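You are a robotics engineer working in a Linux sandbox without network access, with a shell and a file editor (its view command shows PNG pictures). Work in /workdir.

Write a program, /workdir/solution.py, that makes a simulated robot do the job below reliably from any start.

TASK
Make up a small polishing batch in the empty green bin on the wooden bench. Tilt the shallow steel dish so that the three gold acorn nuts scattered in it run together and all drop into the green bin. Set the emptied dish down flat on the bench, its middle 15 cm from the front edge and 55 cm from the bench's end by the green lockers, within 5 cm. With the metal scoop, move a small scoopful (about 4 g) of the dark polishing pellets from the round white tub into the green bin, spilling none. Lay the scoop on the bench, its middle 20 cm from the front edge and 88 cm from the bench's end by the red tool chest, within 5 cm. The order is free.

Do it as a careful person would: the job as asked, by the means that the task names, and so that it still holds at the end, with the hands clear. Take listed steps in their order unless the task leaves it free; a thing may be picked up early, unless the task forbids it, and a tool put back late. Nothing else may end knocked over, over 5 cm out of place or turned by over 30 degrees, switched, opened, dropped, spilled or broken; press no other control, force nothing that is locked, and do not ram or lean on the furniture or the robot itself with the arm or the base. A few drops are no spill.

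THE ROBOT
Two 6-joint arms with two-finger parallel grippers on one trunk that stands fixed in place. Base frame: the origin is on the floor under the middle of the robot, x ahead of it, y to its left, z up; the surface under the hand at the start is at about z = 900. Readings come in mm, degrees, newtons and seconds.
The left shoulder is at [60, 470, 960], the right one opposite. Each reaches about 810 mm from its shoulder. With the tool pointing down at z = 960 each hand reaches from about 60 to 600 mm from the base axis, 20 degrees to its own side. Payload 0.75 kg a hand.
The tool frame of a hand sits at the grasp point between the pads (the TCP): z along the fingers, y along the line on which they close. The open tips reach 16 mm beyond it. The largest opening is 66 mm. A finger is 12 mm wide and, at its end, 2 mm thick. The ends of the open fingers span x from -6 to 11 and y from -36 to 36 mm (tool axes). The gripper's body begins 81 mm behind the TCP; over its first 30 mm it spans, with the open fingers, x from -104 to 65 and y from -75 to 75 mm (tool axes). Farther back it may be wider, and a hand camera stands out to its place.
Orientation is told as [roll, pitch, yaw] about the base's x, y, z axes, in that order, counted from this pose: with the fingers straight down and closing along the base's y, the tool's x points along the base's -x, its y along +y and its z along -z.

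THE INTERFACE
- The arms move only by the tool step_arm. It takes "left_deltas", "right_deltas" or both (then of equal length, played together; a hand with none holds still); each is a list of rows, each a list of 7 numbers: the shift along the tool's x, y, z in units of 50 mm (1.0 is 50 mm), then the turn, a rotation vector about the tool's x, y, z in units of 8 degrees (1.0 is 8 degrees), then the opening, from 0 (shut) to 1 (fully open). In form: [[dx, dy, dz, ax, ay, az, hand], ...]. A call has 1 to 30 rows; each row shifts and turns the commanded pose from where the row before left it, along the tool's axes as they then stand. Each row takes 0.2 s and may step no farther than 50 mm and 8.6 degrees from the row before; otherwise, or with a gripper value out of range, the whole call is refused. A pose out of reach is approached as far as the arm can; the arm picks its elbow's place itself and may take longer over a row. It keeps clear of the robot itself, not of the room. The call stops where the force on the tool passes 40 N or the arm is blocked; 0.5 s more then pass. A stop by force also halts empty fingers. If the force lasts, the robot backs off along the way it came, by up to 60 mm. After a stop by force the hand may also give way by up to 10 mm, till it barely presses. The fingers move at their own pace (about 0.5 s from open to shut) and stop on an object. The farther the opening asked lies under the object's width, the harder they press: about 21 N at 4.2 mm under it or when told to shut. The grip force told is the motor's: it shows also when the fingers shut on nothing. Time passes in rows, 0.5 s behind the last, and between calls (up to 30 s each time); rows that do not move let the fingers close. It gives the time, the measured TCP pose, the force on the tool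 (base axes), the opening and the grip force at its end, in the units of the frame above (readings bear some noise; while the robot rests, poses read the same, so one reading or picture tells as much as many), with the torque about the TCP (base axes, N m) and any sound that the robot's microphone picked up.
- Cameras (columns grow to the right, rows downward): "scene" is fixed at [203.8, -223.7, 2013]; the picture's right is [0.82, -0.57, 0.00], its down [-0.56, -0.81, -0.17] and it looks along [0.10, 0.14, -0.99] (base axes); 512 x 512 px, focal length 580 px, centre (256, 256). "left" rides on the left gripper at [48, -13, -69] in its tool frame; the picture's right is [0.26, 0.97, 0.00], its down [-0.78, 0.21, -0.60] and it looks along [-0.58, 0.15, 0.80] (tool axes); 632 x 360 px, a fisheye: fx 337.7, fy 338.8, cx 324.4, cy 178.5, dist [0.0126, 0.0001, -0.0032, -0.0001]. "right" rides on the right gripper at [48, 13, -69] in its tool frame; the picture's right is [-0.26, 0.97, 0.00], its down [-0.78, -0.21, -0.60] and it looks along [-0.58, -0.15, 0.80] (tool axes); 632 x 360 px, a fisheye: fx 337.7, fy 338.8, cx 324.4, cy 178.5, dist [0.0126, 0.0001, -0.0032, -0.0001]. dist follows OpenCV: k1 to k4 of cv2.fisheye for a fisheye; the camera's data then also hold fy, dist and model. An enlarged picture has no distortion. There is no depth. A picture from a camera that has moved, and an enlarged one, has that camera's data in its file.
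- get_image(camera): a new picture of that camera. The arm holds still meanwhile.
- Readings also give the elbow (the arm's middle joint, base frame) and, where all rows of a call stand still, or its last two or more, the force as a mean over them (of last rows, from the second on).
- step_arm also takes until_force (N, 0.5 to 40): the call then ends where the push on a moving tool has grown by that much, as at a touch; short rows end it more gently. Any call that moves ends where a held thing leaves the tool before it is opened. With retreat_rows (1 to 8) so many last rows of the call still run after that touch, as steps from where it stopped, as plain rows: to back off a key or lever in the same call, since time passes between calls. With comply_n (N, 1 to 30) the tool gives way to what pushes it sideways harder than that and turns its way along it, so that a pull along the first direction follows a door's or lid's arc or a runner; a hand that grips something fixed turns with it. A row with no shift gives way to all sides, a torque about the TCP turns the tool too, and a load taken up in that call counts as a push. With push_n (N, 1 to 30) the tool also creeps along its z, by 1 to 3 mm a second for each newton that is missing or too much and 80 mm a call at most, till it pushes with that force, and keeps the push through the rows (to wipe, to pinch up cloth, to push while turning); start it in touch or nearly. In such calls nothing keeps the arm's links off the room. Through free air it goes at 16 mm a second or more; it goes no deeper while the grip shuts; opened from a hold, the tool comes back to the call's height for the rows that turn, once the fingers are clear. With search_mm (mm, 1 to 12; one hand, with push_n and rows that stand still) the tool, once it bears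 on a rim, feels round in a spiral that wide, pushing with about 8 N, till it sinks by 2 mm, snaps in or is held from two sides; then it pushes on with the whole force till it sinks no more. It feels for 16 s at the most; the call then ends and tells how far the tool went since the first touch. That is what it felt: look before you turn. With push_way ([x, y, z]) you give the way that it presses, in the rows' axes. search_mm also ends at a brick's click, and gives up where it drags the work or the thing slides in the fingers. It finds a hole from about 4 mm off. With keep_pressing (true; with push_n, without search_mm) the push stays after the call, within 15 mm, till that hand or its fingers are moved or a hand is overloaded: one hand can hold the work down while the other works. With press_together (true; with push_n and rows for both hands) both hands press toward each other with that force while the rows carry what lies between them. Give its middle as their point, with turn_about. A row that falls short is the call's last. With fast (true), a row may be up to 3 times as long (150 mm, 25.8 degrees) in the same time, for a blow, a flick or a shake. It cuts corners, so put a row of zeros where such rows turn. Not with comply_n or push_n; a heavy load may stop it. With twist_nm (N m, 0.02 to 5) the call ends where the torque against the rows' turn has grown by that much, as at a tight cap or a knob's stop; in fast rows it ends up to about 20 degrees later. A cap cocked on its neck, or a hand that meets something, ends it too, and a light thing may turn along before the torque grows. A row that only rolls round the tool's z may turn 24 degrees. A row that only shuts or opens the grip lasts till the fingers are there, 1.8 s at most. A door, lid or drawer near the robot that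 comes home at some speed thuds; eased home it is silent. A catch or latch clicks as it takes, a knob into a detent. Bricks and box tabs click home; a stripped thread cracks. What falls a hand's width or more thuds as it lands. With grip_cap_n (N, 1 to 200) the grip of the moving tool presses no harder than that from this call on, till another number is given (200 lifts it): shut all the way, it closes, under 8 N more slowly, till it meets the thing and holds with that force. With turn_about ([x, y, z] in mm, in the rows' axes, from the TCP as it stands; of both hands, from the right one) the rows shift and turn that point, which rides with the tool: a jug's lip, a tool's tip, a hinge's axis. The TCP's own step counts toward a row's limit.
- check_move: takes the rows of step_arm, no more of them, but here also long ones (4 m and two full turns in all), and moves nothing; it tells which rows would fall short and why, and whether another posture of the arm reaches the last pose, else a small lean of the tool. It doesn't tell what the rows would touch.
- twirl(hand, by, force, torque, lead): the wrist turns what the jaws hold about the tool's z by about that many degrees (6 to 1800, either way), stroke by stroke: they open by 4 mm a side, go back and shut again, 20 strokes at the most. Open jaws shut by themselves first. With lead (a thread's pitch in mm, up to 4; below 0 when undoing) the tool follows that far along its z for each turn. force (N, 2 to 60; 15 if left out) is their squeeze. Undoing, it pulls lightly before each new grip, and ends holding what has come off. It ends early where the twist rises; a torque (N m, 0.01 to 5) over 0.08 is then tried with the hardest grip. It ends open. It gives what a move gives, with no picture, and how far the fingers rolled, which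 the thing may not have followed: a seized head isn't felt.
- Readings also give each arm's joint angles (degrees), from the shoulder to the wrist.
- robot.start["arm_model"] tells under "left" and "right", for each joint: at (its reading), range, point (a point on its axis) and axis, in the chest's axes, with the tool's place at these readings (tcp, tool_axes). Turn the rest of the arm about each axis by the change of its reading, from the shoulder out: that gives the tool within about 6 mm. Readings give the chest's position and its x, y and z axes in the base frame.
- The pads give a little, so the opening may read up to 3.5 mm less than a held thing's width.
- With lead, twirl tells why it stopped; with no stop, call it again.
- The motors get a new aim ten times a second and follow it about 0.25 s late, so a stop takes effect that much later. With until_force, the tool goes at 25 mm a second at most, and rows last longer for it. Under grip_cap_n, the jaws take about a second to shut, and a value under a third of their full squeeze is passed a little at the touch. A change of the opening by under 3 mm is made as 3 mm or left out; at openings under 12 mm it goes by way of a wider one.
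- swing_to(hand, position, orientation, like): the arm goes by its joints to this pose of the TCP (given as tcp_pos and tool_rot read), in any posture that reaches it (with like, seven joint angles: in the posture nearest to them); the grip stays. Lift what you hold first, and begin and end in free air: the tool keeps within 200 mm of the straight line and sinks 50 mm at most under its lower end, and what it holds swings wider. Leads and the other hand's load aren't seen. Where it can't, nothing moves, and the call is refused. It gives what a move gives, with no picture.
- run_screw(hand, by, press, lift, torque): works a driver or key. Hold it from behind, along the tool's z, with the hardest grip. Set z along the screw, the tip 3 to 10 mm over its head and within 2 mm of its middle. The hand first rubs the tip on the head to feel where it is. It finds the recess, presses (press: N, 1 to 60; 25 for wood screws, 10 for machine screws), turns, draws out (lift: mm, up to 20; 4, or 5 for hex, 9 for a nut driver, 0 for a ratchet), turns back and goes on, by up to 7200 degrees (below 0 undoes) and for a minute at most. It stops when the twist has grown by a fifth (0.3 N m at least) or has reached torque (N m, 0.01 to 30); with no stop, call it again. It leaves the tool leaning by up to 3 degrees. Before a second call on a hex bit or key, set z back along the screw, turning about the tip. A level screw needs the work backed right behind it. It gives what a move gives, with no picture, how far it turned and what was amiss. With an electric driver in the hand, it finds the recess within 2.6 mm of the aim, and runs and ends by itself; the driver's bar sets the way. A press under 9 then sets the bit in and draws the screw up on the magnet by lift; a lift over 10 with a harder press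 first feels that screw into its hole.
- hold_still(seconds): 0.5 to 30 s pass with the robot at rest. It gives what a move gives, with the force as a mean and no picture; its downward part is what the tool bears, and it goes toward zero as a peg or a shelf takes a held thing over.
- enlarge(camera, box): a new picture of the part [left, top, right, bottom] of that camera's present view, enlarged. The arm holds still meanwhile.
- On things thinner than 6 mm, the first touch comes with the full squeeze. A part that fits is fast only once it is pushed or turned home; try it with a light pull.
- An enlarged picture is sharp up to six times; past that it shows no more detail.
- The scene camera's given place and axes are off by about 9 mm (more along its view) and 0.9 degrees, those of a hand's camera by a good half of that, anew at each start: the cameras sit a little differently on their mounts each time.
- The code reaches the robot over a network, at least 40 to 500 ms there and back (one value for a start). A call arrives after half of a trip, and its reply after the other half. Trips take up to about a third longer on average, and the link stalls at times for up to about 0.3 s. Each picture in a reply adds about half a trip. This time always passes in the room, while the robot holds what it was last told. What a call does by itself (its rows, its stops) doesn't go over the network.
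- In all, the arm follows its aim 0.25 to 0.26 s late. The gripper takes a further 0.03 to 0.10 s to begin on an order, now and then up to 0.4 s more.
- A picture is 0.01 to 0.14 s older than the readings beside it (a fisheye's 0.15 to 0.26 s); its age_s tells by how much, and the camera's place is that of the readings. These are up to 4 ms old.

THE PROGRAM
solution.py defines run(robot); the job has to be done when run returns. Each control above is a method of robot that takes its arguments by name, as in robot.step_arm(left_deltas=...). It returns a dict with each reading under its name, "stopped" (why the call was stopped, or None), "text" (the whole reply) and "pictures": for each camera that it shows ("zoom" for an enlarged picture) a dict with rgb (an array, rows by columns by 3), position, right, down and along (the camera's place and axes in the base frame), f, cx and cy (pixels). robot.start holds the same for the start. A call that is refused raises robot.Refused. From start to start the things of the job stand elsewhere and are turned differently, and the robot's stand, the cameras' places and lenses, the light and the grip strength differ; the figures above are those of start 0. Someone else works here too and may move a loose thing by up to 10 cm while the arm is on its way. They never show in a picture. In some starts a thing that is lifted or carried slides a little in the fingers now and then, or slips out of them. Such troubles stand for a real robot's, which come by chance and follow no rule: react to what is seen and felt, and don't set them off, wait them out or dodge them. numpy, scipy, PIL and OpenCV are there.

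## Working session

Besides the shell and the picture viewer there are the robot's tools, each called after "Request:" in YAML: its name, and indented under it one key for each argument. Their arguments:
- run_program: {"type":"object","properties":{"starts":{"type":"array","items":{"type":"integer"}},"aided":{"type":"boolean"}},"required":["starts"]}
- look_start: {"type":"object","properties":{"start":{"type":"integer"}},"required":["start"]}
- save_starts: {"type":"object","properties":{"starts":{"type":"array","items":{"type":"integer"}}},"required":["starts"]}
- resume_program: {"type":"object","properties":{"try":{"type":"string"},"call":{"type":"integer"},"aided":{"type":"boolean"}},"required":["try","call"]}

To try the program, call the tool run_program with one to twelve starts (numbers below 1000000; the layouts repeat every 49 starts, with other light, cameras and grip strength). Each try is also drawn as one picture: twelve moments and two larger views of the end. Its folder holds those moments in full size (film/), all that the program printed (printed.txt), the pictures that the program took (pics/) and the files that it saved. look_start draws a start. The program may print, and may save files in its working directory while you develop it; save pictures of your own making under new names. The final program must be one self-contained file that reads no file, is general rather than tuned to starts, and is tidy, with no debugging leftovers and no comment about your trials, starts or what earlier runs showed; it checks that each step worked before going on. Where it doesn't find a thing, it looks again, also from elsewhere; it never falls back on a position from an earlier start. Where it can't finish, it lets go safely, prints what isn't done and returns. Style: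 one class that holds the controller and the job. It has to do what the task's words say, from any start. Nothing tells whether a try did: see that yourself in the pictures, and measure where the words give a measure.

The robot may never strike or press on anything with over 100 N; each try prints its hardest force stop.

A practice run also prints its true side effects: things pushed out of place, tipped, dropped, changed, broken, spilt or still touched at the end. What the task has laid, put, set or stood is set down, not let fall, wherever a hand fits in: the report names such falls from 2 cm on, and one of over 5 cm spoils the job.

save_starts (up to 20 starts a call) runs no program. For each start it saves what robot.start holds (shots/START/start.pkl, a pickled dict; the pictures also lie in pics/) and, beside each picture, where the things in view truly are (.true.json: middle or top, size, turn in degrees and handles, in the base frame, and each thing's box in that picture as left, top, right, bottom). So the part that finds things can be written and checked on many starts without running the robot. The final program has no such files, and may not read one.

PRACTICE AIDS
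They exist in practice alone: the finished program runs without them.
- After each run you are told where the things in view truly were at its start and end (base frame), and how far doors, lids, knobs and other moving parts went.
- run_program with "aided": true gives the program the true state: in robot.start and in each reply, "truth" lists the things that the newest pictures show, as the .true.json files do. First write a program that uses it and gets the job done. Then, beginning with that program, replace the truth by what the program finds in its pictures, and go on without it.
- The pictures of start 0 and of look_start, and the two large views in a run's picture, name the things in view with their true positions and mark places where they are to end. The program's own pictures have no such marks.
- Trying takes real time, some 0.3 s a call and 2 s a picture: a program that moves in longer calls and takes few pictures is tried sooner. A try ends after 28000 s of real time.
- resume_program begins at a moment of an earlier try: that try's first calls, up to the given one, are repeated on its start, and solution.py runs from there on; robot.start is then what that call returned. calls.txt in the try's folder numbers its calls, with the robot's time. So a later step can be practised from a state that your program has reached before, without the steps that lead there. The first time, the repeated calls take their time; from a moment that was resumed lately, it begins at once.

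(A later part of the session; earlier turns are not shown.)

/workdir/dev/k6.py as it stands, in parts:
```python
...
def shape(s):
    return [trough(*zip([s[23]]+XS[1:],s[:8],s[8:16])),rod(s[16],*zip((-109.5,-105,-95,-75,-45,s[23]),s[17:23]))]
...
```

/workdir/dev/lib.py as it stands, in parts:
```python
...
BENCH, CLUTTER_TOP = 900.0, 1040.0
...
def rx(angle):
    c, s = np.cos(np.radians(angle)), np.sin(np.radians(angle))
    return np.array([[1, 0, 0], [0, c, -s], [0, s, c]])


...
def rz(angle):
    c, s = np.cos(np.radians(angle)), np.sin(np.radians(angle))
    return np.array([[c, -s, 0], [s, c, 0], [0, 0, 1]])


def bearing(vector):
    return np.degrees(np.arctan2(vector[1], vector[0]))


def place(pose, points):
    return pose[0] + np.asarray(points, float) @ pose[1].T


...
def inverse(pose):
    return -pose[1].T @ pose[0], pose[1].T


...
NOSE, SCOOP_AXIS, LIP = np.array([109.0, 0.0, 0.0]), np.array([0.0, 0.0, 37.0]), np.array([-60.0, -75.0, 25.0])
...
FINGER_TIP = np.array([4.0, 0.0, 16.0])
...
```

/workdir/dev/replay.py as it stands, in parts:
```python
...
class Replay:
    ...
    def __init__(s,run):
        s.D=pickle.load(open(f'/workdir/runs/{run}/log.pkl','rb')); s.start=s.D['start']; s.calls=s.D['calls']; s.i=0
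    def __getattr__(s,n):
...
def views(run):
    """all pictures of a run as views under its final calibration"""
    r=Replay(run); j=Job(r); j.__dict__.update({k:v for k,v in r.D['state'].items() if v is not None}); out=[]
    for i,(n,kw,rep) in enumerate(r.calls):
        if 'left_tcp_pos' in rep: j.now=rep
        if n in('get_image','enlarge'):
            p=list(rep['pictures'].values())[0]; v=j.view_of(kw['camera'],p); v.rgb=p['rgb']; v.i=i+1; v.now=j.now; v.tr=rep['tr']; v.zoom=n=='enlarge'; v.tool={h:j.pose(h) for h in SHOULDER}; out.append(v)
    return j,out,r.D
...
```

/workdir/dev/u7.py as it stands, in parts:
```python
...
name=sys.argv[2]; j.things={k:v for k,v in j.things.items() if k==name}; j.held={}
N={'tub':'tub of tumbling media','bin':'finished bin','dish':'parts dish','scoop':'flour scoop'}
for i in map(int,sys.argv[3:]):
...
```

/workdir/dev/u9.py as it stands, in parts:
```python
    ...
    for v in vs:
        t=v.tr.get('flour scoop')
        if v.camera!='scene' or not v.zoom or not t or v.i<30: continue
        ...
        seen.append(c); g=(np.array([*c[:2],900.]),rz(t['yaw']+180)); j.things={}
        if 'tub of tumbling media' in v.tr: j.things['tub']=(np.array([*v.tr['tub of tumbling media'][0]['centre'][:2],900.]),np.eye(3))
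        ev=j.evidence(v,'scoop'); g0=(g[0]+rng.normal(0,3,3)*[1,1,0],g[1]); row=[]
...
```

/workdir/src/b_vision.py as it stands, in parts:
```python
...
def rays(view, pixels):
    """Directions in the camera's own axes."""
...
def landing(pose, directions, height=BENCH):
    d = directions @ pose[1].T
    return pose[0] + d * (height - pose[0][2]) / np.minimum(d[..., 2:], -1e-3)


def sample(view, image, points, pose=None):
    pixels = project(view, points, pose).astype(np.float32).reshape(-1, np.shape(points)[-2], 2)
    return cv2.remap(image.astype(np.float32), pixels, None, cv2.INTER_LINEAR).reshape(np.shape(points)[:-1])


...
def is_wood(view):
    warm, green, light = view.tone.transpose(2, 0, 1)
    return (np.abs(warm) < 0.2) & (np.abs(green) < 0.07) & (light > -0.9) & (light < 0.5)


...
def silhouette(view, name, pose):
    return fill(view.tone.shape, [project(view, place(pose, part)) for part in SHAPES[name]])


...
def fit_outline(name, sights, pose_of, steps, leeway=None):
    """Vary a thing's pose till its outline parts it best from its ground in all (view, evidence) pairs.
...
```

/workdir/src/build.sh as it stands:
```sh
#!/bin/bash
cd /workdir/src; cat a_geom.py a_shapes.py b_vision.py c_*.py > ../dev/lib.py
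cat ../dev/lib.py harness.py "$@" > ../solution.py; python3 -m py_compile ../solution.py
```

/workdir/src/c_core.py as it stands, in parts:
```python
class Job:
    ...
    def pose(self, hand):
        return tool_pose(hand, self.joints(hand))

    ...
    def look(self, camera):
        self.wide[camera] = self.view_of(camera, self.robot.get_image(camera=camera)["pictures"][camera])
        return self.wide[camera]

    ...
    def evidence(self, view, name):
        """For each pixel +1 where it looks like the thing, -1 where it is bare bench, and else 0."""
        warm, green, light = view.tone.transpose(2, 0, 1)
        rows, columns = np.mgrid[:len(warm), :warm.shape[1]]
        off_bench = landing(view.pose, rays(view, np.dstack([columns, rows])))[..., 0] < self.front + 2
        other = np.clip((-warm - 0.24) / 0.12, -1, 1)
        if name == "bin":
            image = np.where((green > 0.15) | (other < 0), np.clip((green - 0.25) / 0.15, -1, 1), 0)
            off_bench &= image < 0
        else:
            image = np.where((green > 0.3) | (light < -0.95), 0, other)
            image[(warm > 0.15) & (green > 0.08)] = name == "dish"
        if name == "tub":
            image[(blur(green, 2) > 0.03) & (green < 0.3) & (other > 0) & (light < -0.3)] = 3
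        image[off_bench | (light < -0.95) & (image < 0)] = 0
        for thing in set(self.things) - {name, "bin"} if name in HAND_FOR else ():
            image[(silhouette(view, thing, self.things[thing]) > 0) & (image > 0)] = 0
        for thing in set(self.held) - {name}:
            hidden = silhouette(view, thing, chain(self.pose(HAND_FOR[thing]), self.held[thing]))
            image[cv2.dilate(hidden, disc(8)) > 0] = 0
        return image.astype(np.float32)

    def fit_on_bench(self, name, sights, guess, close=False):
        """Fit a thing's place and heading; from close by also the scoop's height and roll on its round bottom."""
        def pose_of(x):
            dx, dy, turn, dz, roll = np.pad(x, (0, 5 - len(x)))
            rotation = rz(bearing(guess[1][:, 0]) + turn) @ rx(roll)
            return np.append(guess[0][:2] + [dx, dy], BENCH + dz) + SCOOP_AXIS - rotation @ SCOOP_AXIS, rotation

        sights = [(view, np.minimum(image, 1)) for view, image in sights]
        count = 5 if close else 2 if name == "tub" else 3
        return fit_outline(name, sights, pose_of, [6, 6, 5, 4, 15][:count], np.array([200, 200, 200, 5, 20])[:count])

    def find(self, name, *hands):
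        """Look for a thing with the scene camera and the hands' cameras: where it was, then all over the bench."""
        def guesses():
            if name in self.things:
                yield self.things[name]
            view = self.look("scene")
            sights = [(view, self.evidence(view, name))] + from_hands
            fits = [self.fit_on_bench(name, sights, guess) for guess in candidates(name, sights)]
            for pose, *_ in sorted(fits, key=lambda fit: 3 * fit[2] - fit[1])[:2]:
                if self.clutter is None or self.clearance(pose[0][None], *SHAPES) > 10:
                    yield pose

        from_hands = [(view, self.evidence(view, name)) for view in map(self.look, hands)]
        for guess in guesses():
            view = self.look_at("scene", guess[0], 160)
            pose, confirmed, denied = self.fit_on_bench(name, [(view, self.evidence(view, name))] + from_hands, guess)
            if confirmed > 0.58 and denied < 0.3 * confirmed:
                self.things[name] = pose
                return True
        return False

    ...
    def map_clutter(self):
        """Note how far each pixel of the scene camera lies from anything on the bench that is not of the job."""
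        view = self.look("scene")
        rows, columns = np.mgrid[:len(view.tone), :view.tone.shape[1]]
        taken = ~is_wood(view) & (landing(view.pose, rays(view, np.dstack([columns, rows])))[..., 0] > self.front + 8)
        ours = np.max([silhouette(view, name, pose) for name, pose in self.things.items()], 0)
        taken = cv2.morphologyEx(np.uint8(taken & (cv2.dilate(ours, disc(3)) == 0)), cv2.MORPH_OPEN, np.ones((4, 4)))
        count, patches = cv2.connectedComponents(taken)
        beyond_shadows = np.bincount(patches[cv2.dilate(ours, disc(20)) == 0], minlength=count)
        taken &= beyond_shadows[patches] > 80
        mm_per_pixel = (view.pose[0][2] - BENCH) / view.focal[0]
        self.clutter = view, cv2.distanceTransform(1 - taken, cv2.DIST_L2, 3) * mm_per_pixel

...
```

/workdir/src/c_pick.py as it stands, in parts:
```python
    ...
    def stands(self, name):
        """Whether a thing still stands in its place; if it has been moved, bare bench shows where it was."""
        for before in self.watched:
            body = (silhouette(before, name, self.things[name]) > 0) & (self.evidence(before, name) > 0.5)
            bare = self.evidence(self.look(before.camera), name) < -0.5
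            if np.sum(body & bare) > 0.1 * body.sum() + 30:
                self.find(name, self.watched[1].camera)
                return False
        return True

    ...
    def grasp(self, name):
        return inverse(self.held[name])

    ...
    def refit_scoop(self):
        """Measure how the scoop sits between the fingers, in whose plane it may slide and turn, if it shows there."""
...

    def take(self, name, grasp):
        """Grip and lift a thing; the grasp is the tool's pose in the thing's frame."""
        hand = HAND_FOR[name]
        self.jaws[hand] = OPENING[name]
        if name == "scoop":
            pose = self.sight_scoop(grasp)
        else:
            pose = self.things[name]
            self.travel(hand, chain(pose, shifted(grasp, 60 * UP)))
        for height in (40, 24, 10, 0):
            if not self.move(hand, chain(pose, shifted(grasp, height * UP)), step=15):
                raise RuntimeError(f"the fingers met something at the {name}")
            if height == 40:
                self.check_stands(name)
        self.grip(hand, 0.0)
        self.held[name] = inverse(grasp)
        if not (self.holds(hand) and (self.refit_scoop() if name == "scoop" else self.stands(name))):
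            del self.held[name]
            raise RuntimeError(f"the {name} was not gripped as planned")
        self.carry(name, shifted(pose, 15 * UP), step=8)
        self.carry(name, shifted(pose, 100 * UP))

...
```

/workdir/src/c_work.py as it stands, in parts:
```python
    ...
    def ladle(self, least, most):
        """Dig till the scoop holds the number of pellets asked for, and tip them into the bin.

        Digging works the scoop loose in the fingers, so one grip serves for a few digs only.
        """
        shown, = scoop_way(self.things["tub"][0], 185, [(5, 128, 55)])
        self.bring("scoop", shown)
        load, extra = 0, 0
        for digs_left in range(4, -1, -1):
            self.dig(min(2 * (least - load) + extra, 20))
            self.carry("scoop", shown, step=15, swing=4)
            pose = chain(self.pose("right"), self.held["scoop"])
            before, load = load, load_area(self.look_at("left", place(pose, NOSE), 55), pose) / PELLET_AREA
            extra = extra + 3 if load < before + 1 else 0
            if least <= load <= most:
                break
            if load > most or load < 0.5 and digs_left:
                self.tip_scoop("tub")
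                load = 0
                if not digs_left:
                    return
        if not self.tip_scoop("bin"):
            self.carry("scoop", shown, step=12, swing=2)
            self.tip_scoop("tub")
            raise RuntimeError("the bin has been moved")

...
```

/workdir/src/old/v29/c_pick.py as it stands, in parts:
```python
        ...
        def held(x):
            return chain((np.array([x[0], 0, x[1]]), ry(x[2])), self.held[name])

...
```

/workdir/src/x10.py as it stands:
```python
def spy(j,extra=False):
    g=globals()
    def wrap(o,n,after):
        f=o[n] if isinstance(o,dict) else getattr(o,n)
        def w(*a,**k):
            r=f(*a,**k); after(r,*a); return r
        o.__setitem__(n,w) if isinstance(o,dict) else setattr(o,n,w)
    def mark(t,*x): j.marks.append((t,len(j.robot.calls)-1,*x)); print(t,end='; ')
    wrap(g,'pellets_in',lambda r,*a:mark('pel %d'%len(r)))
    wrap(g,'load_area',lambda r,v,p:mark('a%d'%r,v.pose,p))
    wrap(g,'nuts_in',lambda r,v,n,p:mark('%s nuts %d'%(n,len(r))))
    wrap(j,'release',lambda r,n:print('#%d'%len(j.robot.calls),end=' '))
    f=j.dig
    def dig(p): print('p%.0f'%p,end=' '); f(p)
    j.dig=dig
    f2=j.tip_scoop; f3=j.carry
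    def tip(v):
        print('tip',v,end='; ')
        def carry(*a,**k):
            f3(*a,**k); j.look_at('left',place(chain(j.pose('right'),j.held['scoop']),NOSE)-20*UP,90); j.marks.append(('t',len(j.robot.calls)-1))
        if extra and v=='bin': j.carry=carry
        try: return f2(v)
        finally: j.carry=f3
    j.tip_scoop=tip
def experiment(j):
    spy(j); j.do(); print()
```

View /workdir/dev/m.png

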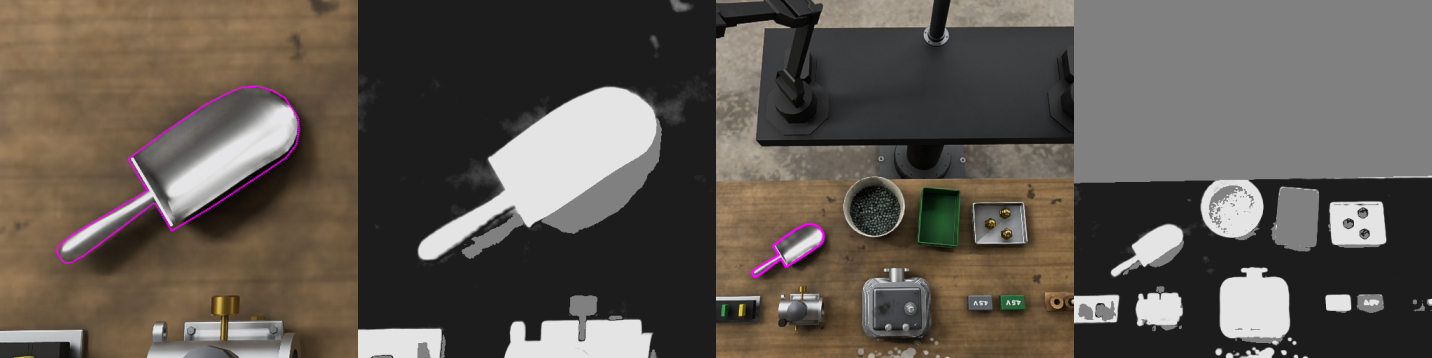

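```bash
cd /workdir/src; mkdir -p old/v37; cp *.py old/v37/; cat > /tmp/e.py <<'E'
import sys; sys.path.insert(0,'/tmp'); from sub import *
cut('c_core.py','    def fit_on_bench','    def find(','''    def fit_on_bench(self, name, sights, guess, close=False):
        """Fit a thing's place and heading, the scoop's roll on its round bottom and, from close by, its height."""
        def pose_of(x):
            dx, dy, turn, roll, dz = np.pad(x, (0, 5 - len(x)))
            rotation = rz(bearing(guess[1][:, 0]) + turn) @ rx(roll)
            return np.append(guess[0][:2] + [dx, dy], BENCH + dz) + SCOOP_AXIS - rotation @ SCOOP_AXIS, rotation

        sights = [(view, np.minimum(image, 1)) for view, image in sights]
        count = {"tub": 2, "scoop": 4 + close}.get(name, 3)
        return fit_outline(name, sights, pose_of, [6, 6, 5, 15, 4][:count], np.array([200, 200, 200, 20, 5])[:count])

''')
sub('c_core.py','''        rows, columns = np.mgrid[:len(warm), :warm.shape[1]]
        off_bench = landing(view.pose, rays(view, np.dstack([columns, rows])))[..., 0] < self.front + 2
''','''        off_bench = ground_seen(view)[..., 0] < self.front + 2
''')
sub('c_core.py','''        rows, columns = np.mgrid[:len(view.tone), :view.tone.shape[1]]
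        taken = ~is_wood(view) & (landing(view.pose, rays(view, np.dstack([columns, rows])))[..., 0] > self.front + 8)
''','''        taken = ~is_wood(view) & (ground_seen(view)[..., 0] > self.front + 8)
''')
sub('b_vision.py','''def sample(view''','''def ground_seen(view):
    """For each pixel the point where its ray meets the plane of the bench top."""
    rows, columns = np.mgrid[:len(view.tone), :view.tone.shape[1]]
    return landing(view.pose, rays(view, np.dstack([columns, rows])))


def sample(view''')
sub('c_pick.py','''            bare = self.evidence(self.look(before.camera), name) < -0.5
''','''            after = self.look(before.camera)
            bare = sample(after, self.evidence(after, name), ground_seen(before)) < -0.5
''')
sub('c_pick.py','''    def take(self''','''    def check_seat(self):
        """See that the lifted scoop has not slid toward the fingers' tips."""
        gripped = self.held["scoop"]
        self.refit_scoop()
        if place(self.grasp("scoop"), FINGER_TIP)[2] > place(inverse(gripped), FINGER_TIP)[2] + 10:
            raise RuntimeError("the scoop has slid in the fingers")
        self.held["scoop"] = gripped

    def take(self''')
sub('c_work.py','''        shown, = scoop_way''','''        self.check_seat()
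        shown, = scoop_way''')
E
python3 /tmp/e.py; ./build.sh x10.py; cd ../dev; cat > u10.py <<'E'
# share of bare pixels in stands(), with and without the warp, for things that did not move
from replay import *
import sys,glob,os
N={'tub':'tub of tumbling media','bin':'finished bin','dish':'parts dish','scoop':'flour scoop'}
out=[]
for pat in sys.argv[1:]:
  for run in sorted(os.path.basename(p) for p in glob.glob('/workdir/runs/'+pat)):
    j,vs,D=views(run); j.held={}; j.things={}; before=None
    for v in vs:
        if v.camera!='left' or v.zoom or v.i<40: continue
        if before is None or np.linalg.norm(before.pose[0]-v.pose[0])>15: before=v; continue
        for name in ('tub','bin','scoop'):
            a,b=before.tr.get(N[name]),v.tr.get(N[name])
            if not a or not b or np.linalg.norm(np.subtract(a[0]['centre'],b[0]['centre']))>2: continue
            g=(np.array([*a[0]['centre'][:2],900.]),rz(a[0]['yaw']+180))
            body=(silhouette(before,name,g)>0)&(j.evidence(before,name)>.5); ev=j.evidence(v,name); lim=.1*body.sum()+30
            out.append((np.sum(body&(ev<-.5))/lim,np.sum(body&(sample(v,ev,ground_seen(before))<-.5))/lim,run,v.i,name))
print(len(out)); 
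for k in(0,1): print([(round(o[0],2),round(o[1],2),*o[2:]) for o in sorted(out,key=lambda o:-o[k])[:8]])
E
python3 u10.py '036*' '037*'
```

```text
228
[(np.float64(1.89), np.float64(0.02), '036_start45', 140, 'scoop'), (np.float64(1.38), np.float64(0.02), '036_start45', 101, 'scoop'), (np.float64(1.3), np.float64(0.02), '036_start45', 100, 'scoop'), (np.float64(0.69), np.float64(0.0), '036_start15', 182, 'tub'), (np.float64(0.69), np.float64(0.0), '036_start15', 191, 'tub'), (np.float64(0.68), np.float64(0.0), '036_start15', 176, 'tub'), (np.float64(0.66), np.float64(0.0), '036_start15', 167, 'tub'), (np.float64(0.65), np.float64(0.0), '036_start15', 152, 'tub')]
[(np.float64(0.2), np.float64(0.15), '037_start28', 157, 'bin'), (np.float64(1.38), np.float64(0.02), '036_start45', 101, 'scoop'), (np.float64(1.89), np.float64(0.02), '036_start45', 140, 'scoop'), (np.float64(0.04), np.float64(0.02), '036_start28', 78, 'bin'), (np.float64(1.3), np.float64(0.02), '036_start45', 100, 'scoop'), (np.float64(0.03), np.float64(0.01), '037_start21', 57, 'scoop'), (np.float64(0.31), np.float64(0.01), '036_start1', 56, 'scoop'), (np.float64(0.02), np.float64(0.01), '037_start2', 119, 'bin')]
```

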